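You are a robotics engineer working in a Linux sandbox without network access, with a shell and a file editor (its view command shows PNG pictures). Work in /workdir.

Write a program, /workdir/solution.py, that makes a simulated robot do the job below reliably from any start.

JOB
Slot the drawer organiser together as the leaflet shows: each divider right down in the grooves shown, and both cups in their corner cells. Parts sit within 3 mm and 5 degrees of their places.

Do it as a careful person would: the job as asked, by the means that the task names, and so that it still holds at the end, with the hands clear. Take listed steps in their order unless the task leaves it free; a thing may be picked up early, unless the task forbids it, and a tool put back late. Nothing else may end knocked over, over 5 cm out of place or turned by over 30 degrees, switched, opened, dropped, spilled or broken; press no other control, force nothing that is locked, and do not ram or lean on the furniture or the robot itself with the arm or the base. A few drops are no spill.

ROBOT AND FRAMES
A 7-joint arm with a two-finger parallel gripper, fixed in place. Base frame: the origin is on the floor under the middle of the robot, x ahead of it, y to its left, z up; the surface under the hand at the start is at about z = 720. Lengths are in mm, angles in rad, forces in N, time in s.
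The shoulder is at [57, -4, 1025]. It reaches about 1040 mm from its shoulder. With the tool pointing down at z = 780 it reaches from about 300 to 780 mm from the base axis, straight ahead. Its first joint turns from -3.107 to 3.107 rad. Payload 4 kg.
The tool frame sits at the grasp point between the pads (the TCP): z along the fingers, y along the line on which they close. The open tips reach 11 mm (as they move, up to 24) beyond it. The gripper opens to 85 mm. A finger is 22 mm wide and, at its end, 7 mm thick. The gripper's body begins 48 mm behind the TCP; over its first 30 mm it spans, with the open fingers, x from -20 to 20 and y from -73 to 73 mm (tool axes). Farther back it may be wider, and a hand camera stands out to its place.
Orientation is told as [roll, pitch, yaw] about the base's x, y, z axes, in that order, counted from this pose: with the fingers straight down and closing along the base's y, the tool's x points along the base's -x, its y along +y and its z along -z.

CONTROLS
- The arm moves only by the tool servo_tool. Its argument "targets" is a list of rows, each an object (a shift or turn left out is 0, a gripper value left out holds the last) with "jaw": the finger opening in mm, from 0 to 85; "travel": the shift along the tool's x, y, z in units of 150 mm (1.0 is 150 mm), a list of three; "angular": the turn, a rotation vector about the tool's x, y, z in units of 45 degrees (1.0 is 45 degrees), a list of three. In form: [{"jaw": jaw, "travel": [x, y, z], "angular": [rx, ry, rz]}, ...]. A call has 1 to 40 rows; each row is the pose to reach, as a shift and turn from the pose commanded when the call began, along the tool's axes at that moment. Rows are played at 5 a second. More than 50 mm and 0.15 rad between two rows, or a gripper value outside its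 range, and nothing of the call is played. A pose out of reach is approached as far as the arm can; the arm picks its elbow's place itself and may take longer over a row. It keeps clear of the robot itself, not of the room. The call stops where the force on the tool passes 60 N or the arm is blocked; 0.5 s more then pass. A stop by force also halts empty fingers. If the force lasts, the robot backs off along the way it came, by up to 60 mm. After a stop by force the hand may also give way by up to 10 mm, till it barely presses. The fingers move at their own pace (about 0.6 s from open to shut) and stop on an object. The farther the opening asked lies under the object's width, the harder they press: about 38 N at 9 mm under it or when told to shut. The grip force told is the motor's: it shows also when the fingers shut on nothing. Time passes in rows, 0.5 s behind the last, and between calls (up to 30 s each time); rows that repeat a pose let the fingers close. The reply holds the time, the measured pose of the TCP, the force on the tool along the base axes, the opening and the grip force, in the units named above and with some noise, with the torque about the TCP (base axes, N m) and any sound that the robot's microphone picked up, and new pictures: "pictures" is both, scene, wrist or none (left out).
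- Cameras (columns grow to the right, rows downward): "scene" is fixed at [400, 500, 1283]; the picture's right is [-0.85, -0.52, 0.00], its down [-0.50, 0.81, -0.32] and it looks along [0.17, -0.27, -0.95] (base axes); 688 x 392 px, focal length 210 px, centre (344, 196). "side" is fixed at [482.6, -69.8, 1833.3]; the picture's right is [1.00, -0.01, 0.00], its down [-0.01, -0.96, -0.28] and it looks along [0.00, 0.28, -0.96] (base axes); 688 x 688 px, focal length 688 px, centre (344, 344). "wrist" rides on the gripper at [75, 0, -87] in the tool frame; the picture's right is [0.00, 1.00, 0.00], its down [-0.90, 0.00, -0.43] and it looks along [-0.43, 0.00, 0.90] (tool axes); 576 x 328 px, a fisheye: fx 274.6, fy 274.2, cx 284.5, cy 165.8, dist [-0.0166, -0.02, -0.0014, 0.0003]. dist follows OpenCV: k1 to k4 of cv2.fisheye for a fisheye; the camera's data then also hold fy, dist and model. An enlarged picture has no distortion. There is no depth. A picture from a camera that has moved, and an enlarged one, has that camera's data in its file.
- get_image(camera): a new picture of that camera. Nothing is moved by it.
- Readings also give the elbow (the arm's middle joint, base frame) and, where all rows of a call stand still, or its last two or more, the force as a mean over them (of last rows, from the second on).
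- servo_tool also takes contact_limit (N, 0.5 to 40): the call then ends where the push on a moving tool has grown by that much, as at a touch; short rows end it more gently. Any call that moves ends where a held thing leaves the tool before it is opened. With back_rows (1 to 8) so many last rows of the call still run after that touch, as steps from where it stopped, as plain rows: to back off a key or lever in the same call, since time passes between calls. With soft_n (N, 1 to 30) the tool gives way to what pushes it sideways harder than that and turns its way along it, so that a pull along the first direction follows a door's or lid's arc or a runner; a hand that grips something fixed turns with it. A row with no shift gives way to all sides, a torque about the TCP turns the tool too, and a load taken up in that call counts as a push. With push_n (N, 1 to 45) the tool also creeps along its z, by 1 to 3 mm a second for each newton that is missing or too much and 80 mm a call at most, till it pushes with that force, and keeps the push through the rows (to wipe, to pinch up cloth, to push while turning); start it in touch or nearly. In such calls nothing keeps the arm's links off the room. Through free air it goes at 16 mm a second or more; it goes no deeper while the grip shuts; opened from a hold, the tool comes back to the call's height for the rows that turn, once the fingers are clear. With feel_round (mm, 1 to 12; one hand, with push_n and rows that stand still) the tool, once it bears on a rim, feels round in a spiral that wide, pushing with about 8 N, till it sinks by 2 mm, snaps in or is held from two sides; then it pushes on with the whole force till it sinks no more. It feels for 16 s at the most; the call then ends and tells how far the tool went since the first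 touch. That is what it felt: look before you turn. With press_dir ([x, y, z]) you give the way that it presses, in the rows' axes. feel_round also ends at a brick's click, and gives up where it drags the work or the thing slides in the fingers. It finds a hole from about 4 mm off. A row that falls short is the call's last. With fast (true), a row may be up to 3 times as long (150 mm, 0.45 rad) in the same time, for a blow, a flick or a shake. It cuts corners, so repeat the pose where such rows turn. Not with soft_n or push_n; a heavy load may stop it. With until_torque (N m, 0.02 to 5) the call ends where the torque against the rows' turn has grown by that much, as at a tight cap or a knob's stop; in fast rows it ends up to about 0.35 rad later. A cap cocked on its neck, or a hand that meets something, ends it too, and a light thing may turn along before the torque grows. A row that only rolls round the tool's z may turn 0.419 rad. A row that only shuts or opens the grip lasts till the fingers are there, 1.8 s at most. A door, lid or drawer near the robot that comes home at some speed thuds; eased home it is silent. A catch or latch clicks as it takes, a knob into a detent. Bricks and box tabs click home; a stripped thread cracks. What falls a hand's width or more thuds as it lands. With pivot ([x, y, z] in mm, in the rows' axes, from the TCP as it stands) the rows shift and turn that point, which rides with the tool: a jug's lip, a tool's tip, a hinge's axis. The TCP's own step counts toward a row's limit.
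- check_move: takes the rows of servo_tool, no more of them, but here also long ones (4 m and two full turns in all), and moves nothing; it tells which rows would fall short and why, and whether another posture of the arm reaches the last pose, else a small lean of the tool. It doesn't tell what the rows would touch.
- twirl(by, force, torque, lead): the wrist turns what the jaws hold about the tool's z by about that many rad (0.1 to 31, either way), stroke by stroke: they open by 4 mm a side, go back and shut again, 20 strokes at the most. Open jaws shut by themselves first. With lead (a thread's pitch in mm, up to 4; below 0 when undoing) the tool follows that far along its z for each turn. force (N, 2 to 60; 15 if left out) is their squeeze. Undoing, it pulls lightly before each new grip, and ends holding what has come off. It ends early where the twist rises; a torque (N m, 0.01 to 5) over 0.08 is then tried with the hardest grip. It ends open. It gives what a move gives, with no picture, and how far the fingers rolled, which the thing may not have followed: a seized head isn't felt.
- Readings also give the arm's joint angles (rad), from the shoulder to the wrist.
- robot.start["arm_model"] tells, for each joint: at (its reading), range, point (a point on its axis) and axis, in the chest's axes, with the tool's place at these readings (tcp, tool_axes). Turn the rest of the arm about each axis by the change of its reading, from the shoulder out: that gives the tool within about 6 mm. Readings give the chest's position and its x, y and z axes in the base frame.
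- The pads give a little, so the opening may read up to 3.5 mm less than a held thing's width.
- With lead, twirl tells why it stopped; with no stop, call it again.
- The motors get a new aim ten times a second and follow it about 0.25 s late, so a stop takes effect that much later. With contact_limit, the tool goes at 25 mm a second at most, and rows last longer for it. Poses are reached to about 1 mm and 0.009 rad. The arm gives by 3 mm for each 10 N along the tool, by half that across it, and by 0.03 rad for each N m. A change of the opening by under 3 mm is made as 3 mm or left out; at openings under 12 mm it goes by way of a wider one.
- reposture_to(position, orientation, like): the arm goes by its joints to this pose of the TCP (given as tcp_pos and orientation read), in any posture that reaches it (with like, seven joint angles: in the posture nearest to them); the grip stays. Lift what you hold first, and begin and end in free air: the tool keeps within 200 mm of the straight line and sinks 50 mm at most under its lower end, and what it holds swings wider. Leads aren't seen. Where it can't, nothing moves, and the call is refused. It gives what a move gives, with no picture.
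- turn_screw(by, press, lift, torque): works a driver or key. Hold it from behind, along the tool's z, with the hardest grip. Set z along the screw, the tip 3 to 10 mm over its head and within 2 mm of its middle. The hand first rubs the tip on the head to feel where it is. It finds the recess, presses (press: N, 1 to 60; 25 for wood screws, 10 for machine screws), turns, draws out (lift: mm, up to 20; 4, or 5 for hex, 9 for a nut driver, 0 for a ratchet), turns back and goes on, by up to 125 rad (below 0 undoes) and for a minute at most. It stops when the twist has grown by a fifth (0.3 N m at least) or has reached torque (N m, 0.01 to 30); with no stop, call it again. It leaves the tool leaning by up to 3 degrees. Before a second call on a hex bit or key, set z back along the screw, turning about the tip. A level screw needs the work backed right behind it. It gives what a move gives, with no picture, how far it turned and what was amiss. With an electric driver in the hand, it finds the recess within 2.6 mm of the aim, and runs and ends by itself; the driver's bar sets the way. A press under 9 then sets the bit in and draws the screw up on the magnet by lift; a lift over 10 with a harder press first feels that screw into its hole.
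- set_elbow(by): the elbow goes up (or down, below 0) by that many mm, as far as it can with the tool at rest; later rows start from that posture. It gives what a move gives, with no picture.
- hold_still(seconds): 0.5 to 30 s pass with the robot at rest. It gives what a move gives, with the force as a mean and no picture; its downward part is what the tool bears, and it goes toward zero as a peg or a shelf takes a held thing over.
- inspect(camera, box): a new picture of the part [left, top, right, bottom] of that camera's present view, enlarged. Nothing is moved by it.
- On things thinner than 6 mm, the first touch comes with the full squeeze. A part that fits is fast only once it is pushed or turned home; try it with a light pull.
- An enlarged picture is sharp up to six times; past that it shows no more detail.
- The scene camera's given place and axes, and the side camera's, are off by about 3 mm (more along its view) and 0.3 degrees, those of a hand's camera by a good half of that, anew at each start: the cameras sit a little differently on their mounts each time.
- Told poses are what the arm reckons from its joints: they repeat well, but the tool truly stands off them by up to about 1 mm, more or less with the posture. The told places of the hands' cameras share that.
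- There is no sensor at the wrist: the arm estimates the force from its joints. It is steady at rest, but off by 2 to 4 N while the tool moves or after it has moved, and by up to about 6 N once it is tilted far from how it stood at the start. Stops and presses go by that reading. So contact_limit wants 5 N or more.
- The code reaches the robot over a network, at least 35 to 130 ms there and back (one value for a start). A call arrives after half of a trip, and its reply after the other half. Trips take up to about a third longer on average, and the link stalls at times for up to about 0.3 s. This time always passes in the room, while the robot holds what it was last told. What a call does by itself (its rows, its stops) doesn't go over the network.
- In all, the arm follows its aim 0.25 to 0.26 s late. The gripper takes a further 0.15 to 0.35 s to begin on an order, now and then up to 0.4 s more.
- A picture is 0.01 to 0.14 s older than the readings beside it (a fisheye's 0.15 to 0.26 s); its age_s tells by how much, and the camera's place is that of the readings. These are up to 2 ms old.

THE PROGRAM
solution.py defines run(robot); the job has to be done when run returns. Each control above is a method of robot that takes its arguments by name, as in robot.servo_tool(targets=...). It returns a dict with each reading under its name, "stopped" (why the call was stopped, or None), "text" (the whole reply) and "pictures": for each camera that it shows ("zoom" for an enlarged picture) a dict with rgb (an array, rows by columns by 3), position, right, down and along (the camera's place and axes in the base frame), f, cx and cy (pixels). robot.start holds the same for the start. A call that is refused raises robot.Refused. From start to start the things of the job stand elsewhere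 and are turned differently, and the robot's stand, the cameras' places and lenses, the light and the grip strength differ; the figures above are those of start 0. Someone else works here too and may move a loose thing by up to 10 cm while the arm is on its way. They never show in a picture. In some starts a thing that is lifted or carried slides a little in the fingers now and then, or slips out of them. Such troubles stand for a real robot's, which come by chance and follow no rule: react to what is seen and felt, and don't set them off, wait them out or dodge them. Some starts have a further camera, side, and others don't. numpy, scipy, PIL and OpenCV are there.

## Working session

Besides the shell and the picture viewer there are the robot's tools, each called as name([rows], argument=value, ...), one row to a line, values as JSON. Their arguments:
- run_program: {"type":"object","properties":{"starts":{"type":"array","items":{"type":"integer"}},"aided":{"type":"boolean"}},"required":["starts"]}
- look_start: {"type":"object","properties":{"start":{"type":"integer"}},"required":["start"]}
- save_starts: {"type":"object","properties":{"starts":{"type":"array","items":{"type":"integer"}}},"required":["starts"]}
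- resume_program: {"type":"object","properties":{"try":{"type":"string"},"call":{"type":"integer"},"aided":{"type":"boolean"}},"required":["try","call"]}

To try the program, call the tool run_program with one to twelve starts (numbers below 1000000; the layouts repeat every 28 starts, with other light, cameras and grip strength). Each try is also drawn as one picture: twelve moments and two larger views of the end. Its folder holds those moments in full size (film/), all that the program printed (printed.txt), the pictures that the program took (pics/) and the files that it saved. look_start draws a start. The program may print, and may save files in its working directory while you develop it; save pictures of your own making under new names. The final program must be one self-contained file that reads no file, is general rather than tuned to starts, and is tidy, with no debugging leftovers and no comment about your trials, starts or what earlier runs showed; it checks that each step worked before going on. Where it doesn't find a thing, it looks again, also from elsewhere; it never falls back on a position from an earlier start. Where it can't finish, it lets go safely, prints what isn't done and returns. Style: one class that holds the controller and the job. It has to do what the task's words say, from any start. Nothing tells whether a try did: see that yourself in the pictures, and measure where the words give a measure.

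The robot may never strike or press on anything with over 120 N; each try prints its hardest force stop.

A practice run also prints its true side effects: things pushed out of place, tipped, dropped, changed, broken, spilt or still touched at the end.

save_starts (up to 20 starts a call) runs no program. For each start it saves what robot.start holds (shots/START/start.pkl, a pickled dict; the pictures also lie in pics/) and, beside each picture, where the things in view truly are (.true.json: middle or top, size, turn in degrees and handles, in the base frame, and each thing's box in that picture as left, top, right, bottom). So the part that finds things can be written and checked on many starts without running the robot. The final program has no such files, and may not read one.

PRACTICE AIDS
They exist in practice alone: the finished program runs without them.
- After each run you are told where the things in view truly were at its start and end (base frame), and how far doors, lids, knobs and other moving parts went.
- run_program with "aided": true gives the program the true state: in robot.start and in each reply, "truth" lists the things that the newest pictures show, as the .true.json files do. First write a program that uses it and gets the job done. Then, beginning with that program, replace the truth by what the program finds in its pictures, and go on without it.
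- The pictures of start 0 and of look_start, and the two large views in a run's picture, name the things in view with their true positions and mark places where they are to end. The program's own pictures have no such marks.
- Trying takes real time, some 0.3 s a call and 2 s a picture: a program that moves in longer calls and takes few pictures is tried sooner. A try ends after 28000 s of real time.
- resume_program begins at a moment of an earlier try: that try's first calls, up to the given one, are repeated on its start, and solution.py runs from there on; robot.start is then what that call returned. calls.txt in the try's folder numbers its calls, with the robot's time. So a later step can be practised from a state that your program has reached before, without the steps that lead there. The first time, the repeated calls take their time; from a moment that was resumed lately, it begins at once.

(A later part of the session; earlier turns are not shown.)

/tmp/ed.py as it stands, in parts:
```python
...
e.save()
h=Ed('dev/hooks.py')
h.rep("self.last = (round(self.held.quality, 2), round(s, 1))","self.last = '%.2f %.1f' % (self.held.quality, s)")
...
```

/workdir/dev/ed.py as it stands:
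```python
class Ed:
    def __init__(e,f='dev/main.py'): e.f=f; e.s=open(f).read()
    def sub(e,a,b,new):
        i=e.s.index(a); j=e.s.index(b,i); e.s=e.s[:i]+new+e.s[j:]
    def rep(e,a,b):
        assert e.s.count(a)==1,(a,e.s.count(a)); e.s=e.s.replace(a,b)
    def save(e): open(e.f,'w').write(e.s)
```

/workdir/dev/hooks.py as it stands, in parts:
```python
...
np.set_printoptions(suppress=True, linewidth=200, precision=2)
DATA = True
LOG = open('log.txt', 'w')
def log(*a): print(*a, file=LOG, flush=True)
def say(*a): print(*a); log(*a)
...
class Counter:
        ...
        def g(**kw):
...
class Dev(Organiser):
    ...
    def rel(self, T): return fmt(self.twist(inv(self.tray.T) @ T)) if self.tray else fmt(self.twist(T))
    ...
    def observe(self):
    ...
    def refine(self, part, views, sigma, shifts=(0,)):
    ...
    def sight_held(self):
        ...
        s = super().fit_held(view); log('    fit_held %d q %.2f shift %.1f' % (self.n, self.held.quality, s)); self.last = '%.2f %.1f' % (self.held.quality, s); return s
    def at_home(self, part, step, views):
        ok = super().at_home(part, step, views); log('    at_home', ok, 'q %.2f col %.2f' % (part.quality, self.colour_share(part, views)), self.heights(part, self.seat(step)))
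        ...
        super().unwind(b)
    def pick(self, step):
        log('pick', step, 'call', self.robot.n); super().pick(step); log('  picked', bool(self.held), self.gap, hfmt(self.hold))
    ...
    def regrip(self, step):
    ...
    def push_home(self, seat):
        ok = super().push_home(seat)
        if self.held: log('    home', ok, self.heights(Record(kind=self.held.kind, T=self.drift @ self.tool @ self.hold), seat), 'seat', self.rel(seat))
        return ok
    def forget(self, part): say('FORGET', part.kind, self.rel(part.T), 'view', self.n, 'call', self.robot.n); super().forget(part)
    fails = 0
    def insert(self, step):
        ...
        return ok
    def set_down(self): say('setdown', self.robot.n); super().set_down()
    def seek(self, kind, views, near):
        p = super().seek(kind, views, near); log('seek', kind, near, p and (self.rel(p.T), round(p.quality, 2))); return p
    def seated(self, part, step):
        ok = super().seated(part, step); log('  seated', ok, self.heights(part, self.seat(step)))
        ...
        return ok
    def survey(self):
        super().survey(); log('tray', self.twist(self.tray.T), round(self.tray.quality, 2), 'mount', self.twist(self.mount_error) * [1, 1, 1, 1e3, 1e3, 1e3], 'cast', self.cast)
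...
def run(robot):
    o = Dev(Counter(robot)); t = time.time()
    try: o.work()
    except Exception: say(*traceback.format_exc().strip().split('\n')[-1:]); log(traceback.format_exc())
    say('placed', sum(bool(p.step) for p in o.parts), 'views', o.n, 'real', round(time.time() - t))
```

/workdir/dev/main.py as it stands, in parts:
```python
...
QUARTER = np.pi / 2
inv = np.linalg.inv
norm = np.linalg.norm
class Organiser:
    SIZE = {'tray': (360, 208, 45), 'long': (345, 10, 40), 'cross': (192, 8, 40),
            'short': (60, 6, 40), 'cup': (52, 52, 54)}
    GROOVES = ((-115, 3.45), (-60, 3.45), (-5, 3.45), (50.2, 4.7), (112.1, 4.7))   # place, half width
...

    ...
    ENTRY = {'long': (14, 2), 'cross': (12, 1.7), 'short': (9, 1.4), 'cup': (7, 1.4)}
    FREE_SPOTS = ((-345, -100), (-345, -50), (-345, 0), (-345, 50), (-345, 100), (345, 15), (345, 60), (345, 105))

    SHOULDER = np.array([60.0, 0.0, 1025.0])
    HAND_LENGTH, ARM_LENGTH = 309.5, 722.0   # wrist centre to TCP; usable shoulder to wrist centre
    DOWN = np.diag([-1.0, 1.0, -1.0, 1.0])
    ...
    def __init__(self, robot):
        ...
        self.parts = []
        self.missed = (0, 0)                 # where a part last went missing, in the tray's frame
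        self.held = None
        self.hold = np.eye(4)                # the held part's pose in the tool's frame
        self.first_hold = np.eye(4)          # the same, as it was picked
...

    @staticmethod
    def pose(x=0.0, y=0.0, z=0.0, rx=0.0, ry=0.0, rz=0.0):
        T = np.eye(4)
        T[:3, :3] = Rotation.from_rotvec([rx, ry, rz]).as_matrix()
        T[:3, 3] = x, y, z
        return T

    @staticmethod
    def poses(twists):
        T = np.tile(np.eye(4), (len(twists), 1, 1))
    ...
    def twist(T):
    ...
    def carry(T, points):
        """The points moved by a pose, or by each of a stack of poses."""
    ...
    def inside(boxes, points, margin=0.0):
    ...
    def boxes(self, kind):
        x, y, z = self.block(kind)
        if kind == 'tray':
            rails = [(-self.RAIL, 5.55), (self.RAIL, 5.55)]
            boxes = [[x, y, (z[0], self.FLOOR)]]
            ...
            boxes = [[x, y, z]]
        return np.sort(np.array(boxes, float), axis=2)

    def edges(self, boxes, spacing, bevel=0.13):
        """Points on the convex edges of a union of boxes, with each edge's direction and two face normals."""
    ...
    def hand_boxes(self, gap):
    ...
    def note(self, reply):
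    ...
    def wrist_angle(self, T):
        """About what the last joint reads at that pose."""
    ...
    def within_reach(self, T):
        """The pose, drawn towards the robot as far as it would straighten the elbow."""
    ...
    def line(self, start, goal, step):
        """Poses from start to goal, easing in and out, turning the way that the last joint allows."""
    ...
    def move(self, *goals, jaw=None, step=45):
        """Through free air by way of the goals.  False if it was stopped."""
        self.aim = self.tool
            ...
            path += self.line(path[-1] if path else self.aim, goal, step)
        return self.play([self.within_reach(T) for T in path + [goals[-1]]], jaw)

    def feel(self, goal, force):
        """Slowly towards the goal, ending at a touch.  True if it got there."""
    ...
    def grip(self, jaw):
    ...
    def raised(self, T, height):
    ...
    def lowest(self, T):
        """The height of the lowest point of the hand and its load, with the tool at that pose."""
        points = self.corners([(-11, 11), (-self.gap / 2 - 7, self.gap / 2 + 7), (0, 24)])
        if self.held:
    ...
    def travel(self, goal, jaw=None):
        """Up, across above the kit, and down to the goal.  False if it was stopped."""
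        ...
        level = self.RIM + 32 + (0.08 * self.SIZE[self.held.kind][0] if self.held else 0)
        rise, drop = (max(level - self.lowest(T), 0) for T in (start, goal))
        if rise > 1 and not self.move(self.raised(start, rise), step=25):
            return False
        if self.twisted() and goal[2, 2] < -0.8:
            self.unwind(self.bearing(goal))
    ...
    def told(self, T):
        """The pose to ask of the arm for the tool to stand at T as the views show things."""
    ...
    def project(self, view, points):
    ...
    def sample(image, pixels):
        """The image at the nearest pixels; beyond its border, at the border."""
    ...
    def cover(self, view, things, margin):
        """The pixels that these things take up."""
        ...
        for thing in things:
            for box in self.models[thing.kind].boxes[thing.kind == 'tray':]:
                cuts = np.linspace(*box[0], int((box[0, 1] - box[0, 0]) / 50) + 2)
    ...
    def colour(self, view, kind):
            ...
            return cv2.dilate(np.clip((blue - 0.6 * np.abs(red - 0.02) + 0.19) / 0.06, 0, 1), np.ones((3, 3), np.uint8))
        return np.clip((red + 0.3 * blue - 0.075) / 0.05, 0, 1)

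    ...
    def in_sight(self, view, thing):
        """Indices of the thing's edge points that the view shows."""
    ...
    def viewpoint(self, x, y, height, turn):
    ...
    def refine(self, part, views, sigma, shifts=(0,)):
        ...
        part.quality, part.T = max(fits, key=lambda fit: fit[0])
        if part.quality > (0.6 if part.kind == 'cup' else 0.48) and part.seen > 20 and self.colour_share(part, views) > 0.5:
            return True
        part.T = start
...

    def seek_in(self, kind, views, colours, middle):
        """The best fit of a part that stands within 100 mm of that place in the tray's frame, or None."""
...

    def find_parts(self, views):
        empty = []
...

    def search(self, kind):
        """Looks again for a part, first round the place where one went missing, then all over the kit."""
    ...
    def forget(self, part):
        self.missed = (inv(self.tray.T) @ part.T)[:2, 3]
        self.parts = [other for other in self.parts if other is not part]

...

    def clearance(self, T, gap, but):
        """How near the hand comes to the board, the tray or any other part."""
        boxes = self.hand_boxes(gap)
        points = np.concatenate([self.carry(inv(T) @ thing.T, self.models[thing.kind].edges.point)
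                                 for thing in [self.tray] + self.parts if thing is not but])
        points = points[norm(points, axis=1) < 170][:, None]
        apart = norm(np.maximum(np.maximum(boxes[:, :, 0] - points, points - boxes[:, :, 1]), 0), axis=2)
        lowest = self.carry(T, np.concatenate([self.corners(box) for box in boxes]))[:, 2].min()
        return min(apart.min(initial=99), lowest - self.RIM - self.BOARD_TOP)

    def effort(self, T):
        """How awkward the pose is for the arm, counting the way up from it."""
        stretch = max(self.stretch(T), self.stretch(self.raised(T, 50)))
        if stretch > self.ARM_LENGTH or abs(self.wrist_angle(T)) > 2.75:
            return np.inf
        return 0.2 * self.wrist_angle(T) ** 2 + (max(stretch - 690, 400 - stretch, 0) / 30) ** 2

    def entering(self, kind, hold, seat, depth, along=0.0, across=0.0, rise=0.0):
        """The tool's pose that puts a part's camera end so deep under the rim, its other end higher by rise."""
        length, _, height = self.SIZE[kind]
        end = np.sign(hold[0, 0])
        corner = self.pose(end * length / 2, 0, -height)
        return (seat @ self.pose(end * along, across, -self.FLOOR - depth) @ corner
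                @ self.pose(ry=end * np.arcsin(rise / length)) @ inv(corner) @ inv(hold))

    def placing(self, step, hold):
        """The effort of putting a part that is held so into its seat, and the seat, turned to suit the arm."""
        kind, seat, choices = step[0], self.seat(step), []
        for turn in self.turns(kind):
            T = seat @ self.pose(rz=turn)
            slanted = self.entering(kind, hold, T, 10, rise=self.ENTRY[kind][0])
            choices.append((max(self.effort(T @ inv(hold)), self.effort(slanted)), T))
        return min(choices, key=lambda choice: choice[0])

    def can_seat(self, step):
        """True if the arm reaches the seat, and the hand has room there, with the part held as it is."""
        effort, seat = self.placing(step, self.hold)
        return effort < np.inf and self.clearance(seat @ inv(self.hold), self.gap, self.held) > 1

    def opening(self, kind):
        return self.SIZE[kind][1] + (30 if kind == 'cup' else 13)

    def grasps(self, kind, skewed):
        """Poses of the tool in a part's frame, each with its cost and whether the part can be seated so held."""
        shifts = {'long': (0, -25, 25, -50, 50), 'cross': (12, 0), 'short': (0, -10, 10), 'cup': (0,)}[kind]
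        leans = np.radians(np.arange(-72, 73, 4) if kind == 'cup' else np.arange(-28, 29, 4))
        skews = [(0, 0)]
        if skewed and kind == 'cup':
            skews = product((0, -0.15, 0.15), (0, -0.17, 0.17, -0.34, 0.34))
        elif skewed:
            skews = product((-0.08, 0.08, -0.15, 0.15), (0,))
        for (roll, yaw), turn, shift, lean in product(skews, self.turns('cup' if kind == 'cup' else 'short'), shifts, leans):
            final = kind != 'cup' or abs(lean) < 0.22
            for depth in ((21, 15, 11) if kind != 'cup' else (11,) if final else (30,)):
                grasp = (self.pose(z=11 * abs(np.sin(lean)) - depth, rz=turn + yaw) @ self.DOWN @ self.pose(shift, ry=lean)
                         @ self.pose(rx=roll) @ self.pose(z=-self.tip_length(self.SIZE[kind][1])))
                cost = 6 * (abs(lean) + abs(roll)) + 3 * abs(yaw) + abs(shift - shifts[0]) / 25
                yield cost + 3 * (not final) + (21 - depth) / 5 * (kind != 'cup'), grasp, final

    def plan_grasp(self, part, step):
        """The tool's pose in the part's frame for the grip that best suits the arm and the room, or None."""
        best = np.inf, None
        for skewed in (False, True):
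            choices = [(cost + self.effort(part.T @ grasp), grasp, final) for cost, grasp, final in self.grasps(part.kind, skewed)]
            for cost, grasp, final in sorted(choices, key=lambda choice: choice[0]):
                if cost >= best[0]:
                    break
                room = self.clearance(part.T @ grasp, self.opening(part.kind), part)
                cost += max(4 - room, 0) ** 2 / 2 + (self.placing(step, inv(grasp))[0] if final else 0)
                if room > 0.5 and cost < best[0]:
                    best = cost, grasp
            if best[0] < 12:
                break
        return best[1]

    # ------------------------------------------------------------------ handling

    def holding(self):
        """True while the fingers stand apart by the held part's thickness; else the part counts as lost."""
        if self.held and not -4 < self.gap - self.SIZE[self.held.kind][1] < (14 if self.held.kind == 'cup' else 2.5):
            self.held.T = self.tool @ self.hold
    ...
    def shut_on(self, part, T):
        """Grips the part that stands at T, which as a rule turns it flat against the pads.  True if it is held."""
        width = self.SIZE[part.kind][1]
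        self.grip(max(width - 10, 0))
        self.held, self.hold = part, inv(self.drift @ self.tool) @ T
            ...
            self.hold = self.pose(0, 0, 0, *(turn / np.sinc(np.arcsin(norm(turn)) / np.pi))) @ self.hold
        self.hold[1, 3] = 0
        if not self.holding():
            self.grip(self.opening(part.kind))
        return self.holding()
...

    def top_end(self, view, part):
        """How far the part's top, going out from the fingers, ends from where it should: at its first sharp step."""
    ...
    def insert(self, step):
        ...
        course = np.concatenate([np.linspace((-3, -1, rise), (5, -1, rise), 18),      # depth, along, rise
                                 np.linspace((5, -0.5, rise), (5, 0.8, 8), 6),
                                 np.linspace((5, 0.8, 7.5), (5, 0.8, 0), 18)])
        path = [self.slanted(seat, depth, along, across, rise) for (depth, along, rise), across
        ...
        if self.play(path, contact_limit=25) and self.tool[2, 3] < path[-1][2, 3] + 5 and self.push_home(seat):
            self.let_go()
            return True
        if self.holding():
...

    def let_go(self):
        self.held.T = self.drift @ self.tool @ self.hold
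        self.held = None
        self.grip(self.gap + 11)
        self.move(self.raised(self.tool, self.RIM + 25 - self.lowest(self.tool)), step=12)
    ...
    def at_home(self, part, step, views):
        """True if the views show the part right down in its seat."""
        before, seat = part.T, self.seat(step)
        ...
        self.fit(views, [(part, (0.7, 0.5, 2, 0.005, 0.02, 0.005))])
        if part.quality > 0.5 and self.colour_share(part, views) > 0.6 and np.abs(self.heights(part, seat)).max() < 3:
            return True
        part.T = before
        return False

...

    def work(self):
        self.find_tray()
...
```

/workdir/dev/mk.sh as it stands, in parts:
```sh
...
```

```bash
cd /workdir; export OMP_NUM_THREADS=1 OPENBLAS_NUM_THREADS=1
cat > /tmp/e1.py <<'E'
import sys; sys.path.insert(0,'dev')
from ed import Ed
e=Ed()
e.rep("""    SIZE = {'tray': (360, 208, 45), 'long': (345, 10, 40), 'cross': (192, 8, 40),
            'short': (60, 6, 40), 'cup': (52, 52, 54)}""",
"""    SIZE = {'board': (780, 286, 12), 'tray': (360, 208, 45), 'long': (345, 10, 40), 'cross': (192, 8, 40),
            'short': (60, 6, 40), 'cup': (52, 52, 54)}""")
e.sub("    FREE_SPOTS =","\n    SHOULDER","""    # Where the jaws can span a part lengthwise (the larger dividers by their notches): middle, width, play.
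    SPAN = {'long': (81.15, 52.5, 2.5), 'cross': (0, 54.5, 4.5), 'short': (0, 60, 10), 'cup': (0, 52, 10)}
""")
e.rep("        self.missed = (0, 0)                 # where a part last went missing, in the tray's frame\n        self.held = None\n",
"        self.missed = None                   # where a part has gone missing, in the tray's frame\n        self.held = self.grasp = None\n")
e.rep("""    @staticmethod
    def corners(box):
        return np.array(np.meshgrid(*box)).reshape(3, -1).T
""","""    @staticmethod
    def distance(boxes, points):
        p = points[:, None]
        return norm(np.maximum(np.maximum(boxes[:, :, 0] - p, p - boxes[:, :, 1]), 0), axis=2).min(initial=99)

    @staticmethod
    def corners(boxes):
        return np.reshape(boxes, (-1, 3, 2))[:, range(3), list(np.ndindex(2, 2, 2))].reshape(-1, 3)
""")
e.rep("""        if kind == 'tray':
            rails =""","""        if kind == 'board':
            boxes = [[x, y, z]] + [[(side * 182, side * 193), (-72, 72), (0, 12)] for side in (-1, 1)]
            for (part, u, v, turn), side, end in product(self.HOLDERS, (-1, 1), (-1, 1)):
                along = end * {'long': 150, 'cross': 70, 'short': 0}[part] + np.array([-14, 14])
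                across = side * (self.SIZE[part][1] / 2 + np.array([0.5, 6.5]))
                boxes += [[u + across, v + along, (0, 12)] if turn else [u + along, v + across, (0, 12)]]
        elif kind == 'tray':
            rails =""")
e.rep("        return np.sort(np.array(boxes, float), axis=2)\n\n    def edges","        return np.unique(np.sort(np.array(boxes, float), axis=2), axis=0)\n\n    def edges")
e.rep("for box in self.models[thing.kind].boxes[thing.kind == 'tray':]:","for box in self.models[thing.kind].boxes:")
e.rep("""    @staticmethod
    def tip_length""","""    def centred(self, kind, T):
        \"\"\"The pose of a part whose middle stands at T.\"\"\"
        return T @ self.pose(z=self.SIZE[kind][2] / 2)

    def middle(self, part):
        return part.T @ self.pose(z=-self.SIZE[part.kind][2] / 2)

    def lies(self, kind):
        \"\"\"The ways a part can lie on a level top: quarter turns from upright, the turn, and its middle's height.\"\"\"
        turns = [(0, 0, 0), (1, QUARTER, 0), (1, -QUARTER, 0), (0 if kind == 'short' else 2, np.pi, 0)]
        turns += [(1, 0, QUARTER), (1, 0, -QUARTER)] * (kind == 'cup')
        turns = [(rank, self.pose(rx=rx, ry=ry)) for rank, rx, ry in turns]
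        return [(rank, turn, np.abs(turn[2, :3]) @ self.SIZE[kind] / 2) for rank, turn in turns]

    def things(self, but):
        board = Record(kind='board', T=self.tray.T @ self.pose(z=self.BOARD_TOP))
        return [board, self.tray] + [part for part in self.parts if part is not but]

    def contacts(self, part, T, margin):
        \"\"\"The places where the part, if it stood at T, would be within margin of the bench or another thing.\"\"\"
        model = self.models[part.kind]
        own = self.carry(T, model.edges.point)
        found = [own[own[:, 2] < self.RIM + self.BENCH + margin]]
        for thing in self.things(part):
            other = self.models[thing.kind]
            theirs = self.carry(thing.T, other.edges.point)
            found += [own[self.inside(other.boxes, self.carry(inv(thing.T), own), margin)],
                      theirs[self.inside(model.boxes, self.carry(inv(T), theirs), margin)]]
        return np.concatenate(found)

    @staticmethod
    def tip_length""")
# arm
e.rep("""        return self.play([self.within_reach(T) for T in path + [goals[-1]]], jaw)
""","""        if not self.play([self.within_reach(T) for T in path + [goals[-1]]], jaw):
            return False
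        miss = self.twist(inv(self.aim) @ self.tool)
        return norm(miss[:3]) < 10 and norm(miss[3:]) < 0.1
""")
e.rep('''"""Through free air by way of the goals.  False if it was stopped."""''','''"""Through free air by way of the goals.  False if it did not get there."""''')
e.sub("        points = self.corners([(-11, 11), (-self.gap","        if self.held:","        points = self.corners(self.hand_boxes(self.gap))\n")
e.rep("""        rise, drop = (max(level - self.lowest(T), 0) for T in (start, goal))
""","""        rise, drop = (max(level - self.lowest(T), 0) for T in (start, goal))
        dip = level - 8 - min(self.lowest(T) for T in self.line(self.raised(start, rise), self.raised(goal, drop), 45))
        rise, drop = rise + max(dip, 0), drop + max(dip, 0)
""")
e.rep("        return np.clip((red + 0.3 * blue - 0.075) / 0.05, 0, 1)",
"""        shade = 4.9 - np.log(np.minimum(view.sharp[..., 1], 130) + 4)      # bamboo turns brownish in the shade
        return np.clip((red + 0.25 * blue - 0.14 * shade - 0.085) / 0.06, 0, 1)""")
e.rep("""        if part.quality > (0.6 if part.kind == 'cup' else 0.48) and part.seen > 20 and self.colour_share(part, views) > 0.5:
""","""        enough = 0.6 if part.kind == 'cup' and part is not self.held else 0.47
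        if part.quality > enough and part.seen > 20 and self.colour_share(part, views) > 0.5:
""")
e.sub("    def seek_in(","    def find_parts",'''    def guesses(self, kind, views, colours, middle, fallen):
        """Random poses of a part, on or near some level top, where the views show its colour round that place."""
        count, levels = (30000, (self.BENCH, self.BOARD_TOP, self.FLOOR, -20, 0)) if fallen else (6000, (self.BENCH, self.BOARD_TOP))
        twists, tilts = np.zeros((2, 10 * count, 6))
        twists[:, :2] = middle + self.random.uniform(-100, 100, (len(twists), 2))
        twists[:, 5] = self.random.uniform(-np.pi, np.pi, len(twists))
        spread = (0.5, min(25 / self.SIZE[kind][0], 0.5)) if fallen else (0.15 * (kind == 'cup'),) * 2
        tilts[:, 3:5] = self.random.normal(size=(len(tilts), 2)) * spread * (self.random.uniform(size=(len(tilts), 2)) < 0.6)
        lies = np.array([turn for _, turn, _ in self.lies(kind)[:None if fallen else 1]])
        middles = self.poses(twists) @ self.poses(tilts) @ self.random.choice(lies, len(twists))
        middles[:, 2, 3] = self.random.choice(levels, len(twists)) + np.abs(middles[:, 2, :3]) @ self.SIZE[kind] / 2
        middles = self.tray.T @ middles
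        votes = seen = 0
        for view, colour in zip(views, colours):
            pixels = self.project(view, self.carry(middles, np.outer((-0.25, 0, 0.25), (self.SIZE[kind][0], 0, 0))))
            shown = self.sample(view.usable, pixels).astype(int)
            filled = cv2.dilate(colour, np.ones((31, 31) if kind == 'cup' else (5, 5), np.uint8))
            votes, seen = votes + (shown * self.sample(filled, pixels)).sum(1), seen + shown.sum(1)
        return self.centred(kind, middles[votes > 0.6 * seen][:count])

    def seek_in(self, kind, views, colours, middle, fallen):
        """The best fit of a part within 100 mm of that place in the tray's frame, or None."""
        seeds = self.guesses(kind, views, colours, middle, fallen)
        if len(seeds) < 100:
            return None
        swing = min(8 / self.SIZE[kind][0], 0.15)
        if fallen or kind == 'cup':
            spread, sigma = (6, 5, 5, 0.12, swing, swing), (3, 3, 3, 0.1, 0.1, 0.1)
        else:
            spread, sigma = (8, 4, 2, 0, 0, swing), (5, 3, 2, 0.01, 0.01, 0.05)
        flips = [turn for rank, turn, _ in self.lies(kind) if fallen and rank > (kind != 'cup')]
        found, tried = [], []
        for T in self.climb(kind, seeds, views, np.array(spread), colours, keep=240 if fallen else 64):
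            middle = self.middle(Record(kind=kind, T=T))
            if any(norm(middle[:3, 3] - other) < 3 for other in tried):
                continue
            tried.append(middle[:3, 3])
            for flip in [np.eye(4)] + flips:
                part = Record(kind=kind, T=self.centred(kind, middle @ flip), step=None)
                if (self.refine(part, views, sigma, (0, -4, 4)) and len(self.contacts(part, part.T, 4))
                        and not len(self.contacts(part, part.T, -2))):
                    found.append(part)
        return max(found, key=lambda part: part.quality, default=None)

    def seek(self, kind, views, near, fallen=False):
        """A part of that kind that is not known yet, sought outwards from a place in the tray's frame, or None."""
        colours = []
        for view in views:
            known = np.zeros_like(view.usable)
            for thing in [self.tray] + self.parts:
                points = self.models[thing.kind].edges.point[self.in_sight(view, thing)]
                columns, rows = np.rint(self.project(view, self.carry(thing.T, points))).astype(int).T
                known[rows, columns] = 1
            view.field[cv2.dilate(known, np.ones((5, 5), np.uint8)) > 0] = 0
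            colours.append(self.colour(view, kind) * np.where(self.cover(view, self.parts, 2), 0.7 * fallen, 1))
        tiles = [near] + sorted(((x, y) for x in range(-450, 451, 180) for y in (-170, 0, 170)),
                                key=lambda tile: norm(np.subtract(tile, near)))
        for middle in tiles:
            part = self.seek_in(kind, views, colours, middle, fallen)
            if part:
                self.parts.append(part)
                return part
        return None

''')
e.sub("    def search(","    def forget",'''    def search(self, step):
        """Looks again for the step's part, first round the place where one went missing, then all over the kit."""
        kind, near = step[0], np.clip((0, 0) if self.missed is None else self.missed, (-430, -150), (380, 110))
        rounds = [[(*near, height, turn) for turn in (0, -QUARTER, np.pi)] for height in (110, 190)]
        rounds += [[(x, y, 170, -QUARTER) for x in (-300, -100, 100, 300)] for y in (40, -90)]
        self.missed = None
        for places in rounds:
            views = []
            for place in places:
                self.travel(self.viewpoint(*place), jaw=85)
                views.append(self.observe())
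            part = self.seek(kind, views, near, fallen=True)
            if part:
                if norm(part.T[:3, 3] - self.seat(step)[:3, 3]) < 5:
                    self.at_home(part, step, views)
                return
        if not self.loose(kind):
            raise RuntimeError(f'no {kind} was found')

    def loose(self, kind):
        return [part for part in self.parts if part.kind == kind and not part.step]

''')
e.rep("        self.missed = (inv(self.tray.T) @ part.T)[:2, 3]\n","        self.missed = (inv(self.tray.T) @ self.middle(part))[:2, 3]\n")
e.sub("    def clearance(","    def placing",'''    def clearance(self, T, gap, but):
        """How near the hand comes to the bench, the board, the tray or any other part."""
        boxes = self.hand_boxes(gap)
        corners = self.carry(T, self.corners(boxes))
        room = corners[:, 2].min() - self.RIM - self.BENCH
        for thing in self.things(but):
            if room > 0:
                model = self.models[thing.kind]
                points = self.carry(inv(T) @ thing.T, model.edges.point)
                room = min(room, self.distance(boxes, points[norm(points, axis=1) < 220]),
                           self.distance(model.boxes, self.carry(inv(thing.T), corners)))
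        return room

    def effort(self, T):
        """How awkward the pose is for the arm, counting the way up from it and the unseen room behind the board."""
        stretch = max(self.stretch(T), self.stretch(self.raised(T, 50)))
        bearing, wrist = self.bearing(T), self.wrist_angle(T)
        lean = complex(*T[:2, 2]) * np.exp(-1j * bearing)       # outwards and sideways
        if stretch > self.ARM_LENGTH or abs(wrist) + max(abs(lean.imag) - 0.3, 0) > 2.75 or T[2, 2] > -0.25:
            return np.inf
        x, y, _ = self.carry(inv(self.tray.T) @ T, np.array([[0, 0, -120]]))[0]
        return (0.2 * wrist ** 2 + (max(stretch - 690, 400 - stretch, 0) / 30) ** 2 + 8 * max(lean.real - 0.4, 0)
                + max(x - 430, y - 135, 0) / 8)

    def entering(self, kind, hold, seat, depth, along=0.0, across=0.0, rise=0.0):
        """The tool's pose that puts a part's camera end so deep under the rim, its other end higher by rise."""
        length, _, height = self.SIZE[kind]
        if kind == 'cup' and abs(hold[0, 0]) < 0.5:
            hold, seat = hold @ self.pose(rz=QUARTER), seat @ self.pose(rz=QUARTER)
        end = np.sign(hold[0, 0])
        corner = self.pose(end * length / 2, 0, -height)
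        return (seat @ self.pose(end * along, across, -self.FLOOR - depth) @ corner
                @ self.pose(ry=end * np.arcsin(rise / length)) @ inv(corner) @ inv(hold))

''')
e.sub("    def can_seat(","    # ------------------------------------------------------------------ handling",'''    def can_seat(self, step):
        """True if the part is held in a way that lets the arm bring it to its seat, and leaves the hand room there."""
        if self.held.kind != 'cup':
            return self.grasp.turns_left == 0
        effort, seat = self.placing(step, self.hold)
        return effort < np.inf and self.clearance(seat @ inv(self.hold), self.gap, self.held) > 1

    def top_grasps(self, part, skewed):
        """Grips on a part from its top.  Each tells how often the part has still to be set down and taken anew."""
        kind, width = part.kind, self.SIZE[part.kind][1]
        shifts = {'long': (0, -25, 25, -50, 50), 'cross': (12, 0), 'short': (0, -10, 10), 'cup': (0,)}[kind]
        leans = np.radians(np.arange(-72, 73, 4) if kind == 'cup' else np.arange(-28, 29, 4))
        skews = [(0, 0)]
        if skewed and kind == 'cup':
            skews = product((0, -0.15, 0.15), (0, -0.17, 0.17, -0.34, 0.34))
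        elif skewed:
            skews = product((-0.08, 0.08, -0.15, 0.15), (0,))
        for (roll, yaw), turn, shift, lean in product(skews, self.turns('cup' if kind == 'cup' else 'short'), shifts, leans):
            steep = kind == 'cup' and abs(lean) > 0.22
            for depth in ((21, 18, 15, 11) if kind != 'cup' else (30,) if steep else (11,)):
                T = (self.pose(z=11 * abs(np.sin(lean)) - depth, rz=turn + yaw) @ self.DOWN @ self.pose(shift, ry=lean)
                     @ self.pose(rx=roll) @ self.pose(z=-self.tip_length(width)))
                cost = 6 * (abs(lean) + abs(roll)) + 3 * abs(yaw) + abs(shift - shifts[0]) / 25
                cost += 3 * steep if kind == 'cup' else (21 - depth) / 2.5
                yield Record(T=T, cost=cost + self.effort(part.T @ T), turns_left=int(steep), middle=np.zeros(3),
                             width=width, opening=width + (30 if kind == 'cup' else 13), room=4)

    def rescue_grasps(self, part):
        """Grips on a fallen part, closing along any of its axes.  They cost less if it can then be stood up."""
        kind, block = part.kind, np.array([self.block(part.kind)])
        centre = block[0].mean(1)
        for axis, side, lean in product(range(3), (-1, 1), np.radians(np.arange(0, 360, 5))):
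            across, near = np.eye(3)[axis], np.eye(3)[axis - 1]
            T = np.eye(4)
            T[:3, :3] = np.c_[np.cross(side * across, near), side * across, near] @ self.pose(ry=lean)[:3, :3]
            if (part.T @ T)[2, 2] > -0.5:
                continue
            middle, width, play = self.SPAN[kind] if axis == 0 else (centre[axis], self.SIZE[kind][axis], 10)
            tip, hand = self.tip_length(width), self.corners(self.hand_boxes(width))
            pad = self.carry(T, np.array(list(product(range(-10, 11, 2), [0], tip - np.arange(1, 30, 2)))))
            leading = self.carry(T, np.array([[-11 * np.sign((part.T @ T)[2, 0]), 0, tip]]))[0]
            grid = [np.linspace(max(low + 1, -50), min(high - 1, 50), 9) for low, high in block[0]]
            grid[axis] = [middle]
            for point in np.array(list(product(*grid))):
                T = T.copy()
                T[:3, 3] = point - leading
                patch = (pad + T[:3, 3])[self.inside(block, pad + T[:3, 3])]
                ranks = [rank for rank, turn, height in self.lies(kind) if turn[2, :3] @ T[:3, 2] < -0.55
                         and ((self.carry(T, hand) - centre) @ turn[2, :3]).min() > 0.8 - height] if len(patch) > 3 else []
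                if ranks:
                    cost = 6 + 10 * min(ranks) + 25 / len(patch) + norm(np.cross(patch.mean(0) - centre, across)) / 12
                    yield Record(T=T, cost=cost + 3 * (1 + (part.T @ T)[2, 2]) + self.effort(part.T @ T), turns_left=1 + min(ranks),
                                 middle=middle * across, width=width, opening=width + play, room=1.5)

    def plan_grasp(self, part, step):
        """The grip that best suits the arm and the room, with the tool's pose in the part's frame, or None."""
        if part.kind == 'short' and part.T[2, 2] < 0:
            part.T = self.centred('short', self.middle(part) @ self.pose(rx=np.pi))
        best = Record(cost=np.inf)
        for grasps in (self.top_grasps(part, False), self.top_grasps(part, True), self.rescue_grasps(part)):
            for grasp in sorted(grasps, key=lambda grasp: grasp.cost):
                if grasp.cost >= best.cost:
                    break
                room = self.clearance(part.T @ grasp.T, grasp.width, part)
                if room > 0.5:
                    room = min(room, self.clearance(part.T @ grasp.T, grasp.opening, None))
                if room > 0.5:
                    grasp.cost += max(grasp.room - room, 0) ** 2 / 2
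                    grasp.cost += 0 if grasp.turns_left else self.placing(step, inv(grasp.T))[0]
                    best = min(best, grasp, key=lambda grasp: grasp.cost)
            if best.cost < 14:
                break
        return best if best.cost < np.inf else None

    def stable(self, part, T):
        """True if the part would stand firmly at T, with some room round it."""
        if len(self.contacts(part, self.raised(T, 10), 8)):
            return False
        support = self.contacts(part, T, 1)[:, :2].astype(np.float32)
        middle = self.middle(Record(kind=part.kind, T=T))[:2, 3]
        breadth = min(size for size, up in zip(self.SIZE[part.kind], T[2]) if abs(up) < 0.5)
        return len(support) > 2 and cv2.pointPolygonTest(cv2.convexHull(support), tuple(middle), True) > 0.35 * breadth

    def plan_rest(self, step):
        """A pose to lay the held part down in, as near upright as the hold allows, from which a better grip is had."""
        part, choices, fallback = self.held, [], []
        for rank, turn, height in self.lies(part.kind):
            for x, y, yaw, draw in self.random.uniform((-380, -140, -np.pi, 0), (380, 140, np.pi, 1), (3000, 4)):
                on_tray = draw < 0.2
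                T = self.pose(x, y, height + (0 if on_tray else self.BOARD_TOP), rz=yaw) @ turn
                T = self.centred(part.kind, self.tray.T @ T)
                cost = self.effort(T @ inv(self.hold)) + self.stretch(self.pose(*T[:3, 3]) @ self.DOWN) / 100
                choices += [(20 * rank + 3 * on_tray + cost, rank, T)] * bool(cost < np.inf)
        for _, rank, T in sorted(choices, key=lambda choice: choice[0]):
            tool = T @ inv(self.hold)
            if (self.clearance(tool, self.grasp.width, part) > 0.5 and self.clearance(tool, self.grasp.opening, part) > 1.5
                    and self.stable(part, T)):
                part.T = T
                grasp = self.plan_grasp(part, step)
                if grasp and grasp.turns_left <= rank:
                    return T
                fallback.append((grasp.cost if grasp else np.inf, T))
                if len(fallback) > 15:
                    break
        if not fallback:
            raise RuntimeError(f'there is no place to set the {part.kind} down')
        return min(fallback, key=lambda choice: choice[0])[1]

''')
e.rep("self.gap - self.SIZE[self.held.kind][1] < (14","self.gap - self.grasp.width < (14")
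e.rep("        width = self.SIZE[part.kind][1]\n        self.grip(max","        width = self.grasp.width\n        self.grip(max")
e.rep("""        self.hold[1, 3] = 0
        if not self.holding():
            self.grip(self.opening(part.kind))""","""        self.hold[1, 3] = -self.hold[1, :3] @ self.grasp.middle
        if not self.holding():
            self.grip(self.grasp.opening)""")
e.sub("    def pick(","    def top_end",'''    def hover(self, part, grasp):
        """The pose from which the fingers come down along the faces that they are to grip."""
        normal = part.T[:3, np.abs(grasp.T[:3, 1]).argmax()]
        up = np.array([0, 0, 1]) - normal[2] * normal
        return self.told(self.pose(*up / norm(up) * (50 if part.kind == 'cup' else 42)) @ part.T @ grasp.T)

    def on_tray(self, part):
        return self.inside(np.array([[(-180, 180), (-104, 104), (-40, 99)]]),
                           self.carry(inv(self.tray.T) @ part.T, self.models[part.kind].edges.point)).any()

    def pick(self, step):
        """Takes a part for the step, after a close look at it: one that lies on the tray, else the nearest."""
        kind, seat = step[0], self.seat(step)
        plans = [(part, self.plan_grasp(part, step)) for part in self.loose(kind)]
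        plans = [(part, grasp) for part, grasp in plans if grasp]
        if not plans:
            raise RuntimeError(f'there is no way to grip a {kind}')
        part, grasp = min(plans, key=lambda plan: (not self.on_tray(plan[0]), plan[1].turns_left,
                                                   norm(plan[0].T[:3, 3] - seat[:3, 3]) + 1000 * plan[1].T[2, 2]))
        upright = np.abs(part.T[2, :3]) ** 2
        sigma = (3, 3, 2, 0.05, 0.05, 0.1) if kind == 'cup' else np.r_[2 - 1.7 * upright, 0.003 + 0.027 * upright]
        for _ in range(3):
            goal = self.hover(part, grasp)
            if not self.travel(goal, jaw=grasp.opening):
                return
            if not self.refine(part, [self.observe()], sigma, (0, -4, 4)):
                return self.forget(part)
            grasp = self.plan_grasp(part, step)
            if not grasp:
                return
            change = self.twist(inv(goal) @ self.hover(part, grasp))
            if norm(change[:3]) < 12 and norm(change[3:]) < 0.2:
                break
        self.grasp, top = grasp, self.hover(part, grasp)
        if self.travel(top, jaw=grasp.opening) and self.feel(self.told(part.T @ grasp.T), 10):
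            self.shut_on(part, part.T)
            self.first_hold = self.hold
            self.lift()
        else:
            self.move(top, step=15)

''')
e.sub("    def let_go(","    def at_home",'''    def let_go(self, jaw, back=0):
        """Opens the fingers, draws them back along themselves and lifts them clear."""
        self.held = None
        self.grip(jaw)
        clear = self.tool @ self.pose(z=-back)
        self.move(clear, self.raised(clear, max(self.RIM + 25 - self.lowest(clear), 30)), step=12)

    def set_down(self, step):
        """Lays the held part on a free spot, to take it anew."""
        part, T = self.held, self.plan_rest(step)
        if not (self.travel(self.told(self.raised(T, 30) @ inv(self.hold))) and self.holding()):
            return
        if part.kind == 'cup':
            self.sight_held()
        else:
            self.observe()
        self.move(self.told(self.raised(T, 16) @ inv(self.hold)), step=10)
        self.feel(self.told(self.raised(T, -4) @ inv(self.hold)), 8)
        if self.holding():
            part.T = T
            self.let_go(self.grasp.opening, 14)

''')
e.rep("""            self.let_go()
            return True""","""            self.held.T = self.drift @ self.tool @ self.hold
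            self.let_go(self.gap + 11)
            return True""")
e.rep('''        """True if the views show the part right down in its seat."""''','''        """True if the views show the part right down in its seat; it then counts as placed."""''')
e.rep("""max() < 3:
            return True
        part.T = before""","""max() < 3:
            part.step = step
            return True
        part.T = before""")
e.sub("    def seated(","    def work",'''    def check(self, part, step):
        """Looks whether a part that was let go is home, if need be from several sides."""
        _, x, y, _ = step
        views = []
        for dx, dy in ((-45 * (part.kind != 'long'), 0), (45, 0), (-90, 30)):
            self.travel(self.viewpoint(x + dx, y / 2 + dy, 100, -QUARTER), jaw=85)
            views.append(self.observe())
            if self.at_home(part, step, views[-1:]) or self.at_home(part, step, views):
                return
        if not self.refine(part, views, (2, 2, 6, 0.03, 0.1, 0.02)):
            self.forget(part)

    # ------------------------------------------------------------------ the job

    def done(self, step):
        return any(part.step == step for part in self.parts)

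    def carry_out(self, step):
        for attempt in range(30):
            part = self.held
            if not self.holding():
                if self.missed is None and self.loose(step[0]):
                    self.pick(step)
                else:
                    self.search(step)
            elif not self.can_seat(step):
                self.set_down(step)
            elif self.insert(step):
                self.check(part, step)
            elif self.holding() and part.kind != 'cup':
                self.regrip(step)
            elif self.holding() and attempt % 2 == 0:
                self.set_down(step)
            if self.done(step):
                return
        raise RuntimeError(f'a {step[0]} would not go into its place')

''')
e.rep("np.linspace((5, -0.5, rise), (5, 0.8, 8), 6),","np.linspace((5, -0.5, rise), (5, 1.3, 8), 6),")
e.rep("np.linspace((5, 0.8, 7.5), (5, 0.8, 0), 18)","np.linspace((5, 1.3, 7.5), (5, 1.3, 0), 18)")
e.save()
h=Ed('dev/hooks.py')
h.rep("    def set_down(self): say('setdown', self.robot.n); super().set_down()\n",
"""    def set_down(self, step):
        part = self.held; super().set_down(step); say('setdown', part.kind, self.lie(part), 'call', self.robot.n)
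    def lie(self, part):
        M = inv(self.tray.T) @ self.middle(part); return '(%.0f %.0f %.0f up %.2f %.2f %.2f)' % (*M[:3, 3], *M[2, :3])
    def plan_grasp(self, part, step):
        t = time.time(); g = super().plan_grasp(part, step)
        if not g or g.turns_left or g.cost > 8: log('    plan', part.kind, self.lie(part), g and 'cost %.1f left %d w %.0f tilt %.0f' % (g.cost, g.turns_left, g.width, np.degrees(np.arccos(-(part.T @ g.T)[2, 2]))), '%.0fs' % (time.time() - t))
        return g
    drops = ()
    def move(self, *goals, jaw=None, step=45):
        if self.held and step == 30 and self.step in self.drops:
            self.drops.remove(self.step); path = []
            for goal in goals: path += self.line(path[-1] if path else self.tool, goal, step)
            k = max(1, int(len(path) * self.dice.uniform(0.05, 0.9))); self.aim = self.tool
            rows = [self.twist(inv(self.aim) @ self.within_reach(T)) for T in path[:k + 4][:40]]
            rows = [dict(travel=list(t[:3] / 150), angular=list(t[3:] / (np.pi / 4))) for t in rows]
            rows[min(max(k - 2, 0), len(rows) - 1)]['jaw'] = self.grasp.width + 5
            self.note(self.robot.servo_tool(targets=rows, pictures='none')); self.aim = self.tool
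            self.grip(0); say('DROP', self.step[:3], 'call', self.robot.n)
            return False
        return super().move(*goals, jaw=jaw, step=step)
    def carry_out(self, step): self.step = step; super().carry_out(step)
""")
h.sub("    def seek(","    def survey","""    def seek(self, kind, views, near, fallen=False):
        t = time.time(); p = super().seek(kind, views, near, fallen)
        (say if fallen else log)('seek', kind, 'v%d' % self.n, p and '%s q %.2f' % (self.lie(p), p.quality), '%.0fs' % (time.time() - t)); return p
    def check(self, part, step):
        super().check(part, step); log('  seated', bool(part.step), self.heights(part, self.seat(step)))
        if not part.step: say('NOTSEATED', step[:3], self.n)
""")
h.rep("say('FORGET', part.kind, self.rel(part.T),","say('FORGET', part.kind, self.lie(part),")
h.rep("    o = Dev(Counter(robot)); t = time.time()\n","""    o = Dev(Counter(robot)); t = time.time()
    o.dice = np.random.default_rng(int(np.asarray(robot.start['pictures']['wrist']['rgb']).sum()))
    o.drops = [o.PLAN[o.dice.integers(a, b)] for a, b in DROPS]
""")
h.rep("DATA = True","DROPS = ((0, 4), (4, 7), (7, 9), (9, 11))")
h.save()
E
python /tmp/e1.py && sh dev/mk.sh && cat dev/t7.py | head -30
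```

```text
built
from t4 import *
import os
for run in RUNS[int(sys.argv[1])::2]:
    c='/tmp/sv_%s.pkl'%run[5:]
    if not os.path.exists(c): pickle.dump(surveyed(run),open(c,'wb'))
    s,o,vs=pickle.load(open(c,'rb')); t=time.time(); o.models={k:o.build_model(k) for k in o.SIZE}
    o.find_parts(vs); out=''
    for p in o.parts:
        if p.kind=='cup':
            c=(p.T@o.pose(z=-27))[:3,3]; tr=min(truecups(s),key=lambda x:norm(c-x['centre']))
            out+=' %s q%.2f tilt %.0f/%d'%((c-tr['centre']).round(),p.quality,np.degrees(np.arccos(p.T[2,2])),tr['tilt'])
    print(s,len(o.parts),out,[round(float(p.quality),2) for p in o.parts if p.kind=='long'],round(time.time()-t,1))
```

```bash
cd /workdir; export OMP_NUM_THREADS=1 OPENBLAS_NUM_THREADS=1
(python dev/t7.py 0 > /tmp/o0 2>&1 & python dev/t7.py 1 > /tmp/o1 2>&1; wait); cat /tmp/o0 /tmp/o1 | cut -c1-160; cat dev/t9.py
```

```text
1 11  [ 0. -0. -1.] q0.92 tilt 0/0 [1. 1. 0.] q0.77 tilt 0/0 [0.77, 0.68] 5.4
112 11  [ 0. -0.  1.] q0.68 tilt 15/15 [ 1. -1. -1.] q0.72 tilt 1/0 [0.69, 0.58] 5.8
119 11  [0. 0. 0.] q0.82 tilt 0/0 [ 1. -1. -1.] q0.80 tilt 18/18 [0.79, 0.66] 5.3
123 11  [-0. -0. -0.] q0.93 tilt 1/0 [ 2. -0. -1.] q0.82 tilt 16/16 [0.71, 0.66] 4.9
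130 11  [-0.  0.  0.] q0.92 tilt 0/0 [-0. -0. -0.] q0.81 tilt 0/0 [0.7, 0.68] 5.2
134 11  [ 2. -0.  1.] q0.80 tilt 1/0 [ 2. -0. -1.] q0.72 tilt 18/17 [0.57, 0.59] 7.8
137 11  [ 0.  0. -1.] q0.93 tilt 0/0 [ 1. -1. -0.] q0.89 tilt 0/0 [0.76, 0.72] 4.8
9 11  [0. 0. 1.] q0.81 tilt 14/14 [ 1. -1. -1.] q0.79 tilt 1/0 [0.65, 0.63] 7.9
118 11  [-0.  0. -0.] q0.73 tilt 0/0 [ 2. -0. -0.] q0.76 tilt 14/15 [0.73, 0.65] 5.4
122 11  [-1.  2. -0.] q0.81 tilt 2/0 [-0.  1. -1.] q0.83 tilt 0/0 [0.79, 0.68] 4.9
127 11  [-0.  0.  0.] q0.86 tilt 0/0 [ 2. -2. -1.] q0.79 tilt 13/13 [0.66, 0.63] 5.4
132 11  [-1.  2. -0.] q0.90 tilt 0/0 [ 1.  2. -0.] q0.79 tilt 0/0 [0.82, 0.71] 5.0
135 11  [-1.  0. -0.] q0.91 tilt 1/0 [ 2.  0. -0.] q0.83 tilt 15/15 [0.78, 0.65] 4.7
139 11  [-0. -0. -0.] q0.90 tilt 0/0 [ 0. -1. -0.] q0.83 tilt 1/0 [0.74, 0.62] 4.8
from t4 import *
for run in RUNS[int(sys.argv[1])::2]:
    s,o0,vs=pickle.load(open('/tmp/sv_%s.pkl'%run[5:],'rb')); o=mk(s); o.__dict__.update({k:v for k,v in o0.__dict__.items() if k!='models'})
    o.find_parts(vs); t=time.time(); out=[]
    for p in o.parts:
        step=[x for x in o.PLAN if x[0]==p.kind][0]; g=o.plan_grasp(p,step)
        if g is None: out.append('NONE '+p.kind+rel(o,p.T)); continue
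        lean=np.degrees(np.arccos(-g[2,2])); room=o.clearance(p.T@g,o.opening(p.kind),p)
        if lean>1 or room<4 or p.kind=='cup' or abs(g[0,3])>13: out.append('%s%s lean %.0f tilt %.0f g%s room %.1f str %.0f wa %.1f'%(p.kind,(inv(o.tray.T)@p.T)[:2,3].round(),lean,np.degrees(np.arccos(-(p.T@g)[2,2])),g[:3,3].round(),room,o.stretch(p.T@g),o.wrist_angle(p.T@g)))
    print(s,round(time.time()-t,1),*out,sep='\n   ')
```

```bash
cd /workdir; export OMP_NUM_THREADS=1 OPENBLAS_NUM_THREADS=1
cat > dev/t11.py <<'E'
from t4 import *
def chain(o,p,step):
    out=''
    for _ in range(4):
        t=time.time(); g=o.plan_grasp(p,step)
        if not g: return out+' NONE %.0fs'%(time.time()-t)
        out+=' [w%.0f c%.0f tilt%.0f %.0fs]'%(g.width,g.cost,np.degrees(np.arccos(-(p.T@g.T)[2,2])),time.time()-t)
        if not g.turns_left: return out
        o.held,o.grasp,o.hold=p,g,inv(g.T); t=time.time()
        try: p.T=o.plan_rest(step)
        except RuntimeError: return out+' NOREST'
        o.held=None; M=inv(o.tray.T)@o.middle(p)
        out+=' ->(%.0f %.0f %.0f up%.0f tilt%.0f %.0fs)'%(*M[:3,3],M[2,2],np.degrees(np.arccos(-(p.T@o.hold.__class__.__call__(np.ndarray,(4,4)) if 0 else p.T@g.T)[2,2])),time.time()-t) if 0 else ' ->(%.0f %.0f %.0f up%.0f tilt%.0f %.0fs)'%(*M[:3,3],M[2,2],np.degrees(np.arccos(-(p.T@g.T)[2,2])),time.time()-t)
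    return out+' LOOP'
def load(run):
    s,o0,vs=pickle.load(open('/tmp/sv_%s.pkl'%run[5:],'rb')); o=mk(s); o.__dict__.update({k:v for k,v in o0.__dict__.items() if k!='models'})
    c='/tmp/pp_%s.pkl'%run[5:]
    if not os.path.exists(c): o.find_parts(vs); pickle.dump(o.parts,open(c,'wb'))
    o.parts=pickle.load(open(c,'rb')); return s,o
import os
if __name__=='__main__':
  for run in RUNS[int(sys.argv[1])::2]:
    s,o=load(run); line=str(s)
    for step in o.PLAN:
        seat=o.seat(step); p=min(o.loose(step[0]),key=lambda p:norm(p.T[:3,3]-seat[:3,3])); r=chain(o,p,step)
        if '->' in r or 'NO' in r or int(r.split(' c')[1].split()[0])>3: line+=' '+p.kind+r
        p.T,p.step=seat,step
    print(line)
E
(python dev/t11.py 0 > /tmp/o0 2>&1 & python dev/t11.py 1 > /tmp/o1 2>&1; wait); cat /tmp/o0 /tmp/o1 | cut -c1-260
```

```text
1
112 cup [w52 c6 tilt25 0s] ->(-329 -94 -18 up1 tilt24 1s) [w52 c0 tilt0 0s]
119 cup [w52 c9 tilt34 0s] ->(-269 -119 -18 up1 tilt52 1s) [w52 c1 tilt0 0s]
123 long [w10 c4 tilt8 0s] cup [w52 c13 tilt56 0s] ->(-277 -122 -18 up1 tilt72 1s) [w52 c2 tilt0 0s]
130 cup [w52 c6 tilt24 0s] ->(-316 -104 -18 up1 tilt24 2s) [w52 c2 tilt0 0s]
134 cup [w52 c9 tilt40 0s] ->(-309 -115 -18 up1 tilt36 2s) [w52 c1 tilt0 0s]
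137 cup [w52 c5 tilt20 0s] ->(-269 -119 -18 up1 tilt20 1s) [w52 c0 tilt0 0s]
9 long [w10 c5 tilt1 0s]
118 cup [w52 c11 tilt58 0s] ->(-315 -120 -18 up1 tilt56 1s) [w52 c1 tilt0 0s]
122
127 cup [w52 c9 tilt31 0s] ->(-265 -116 -18 up1 tilt40 1s) [w52 c1 tilt0 0s]
132
135 cup [w52 c9 tilt33 0s] ->(-329 -121 -18 up1 tilt48 1s) [w52 c0 tilt0 0s]
139
```

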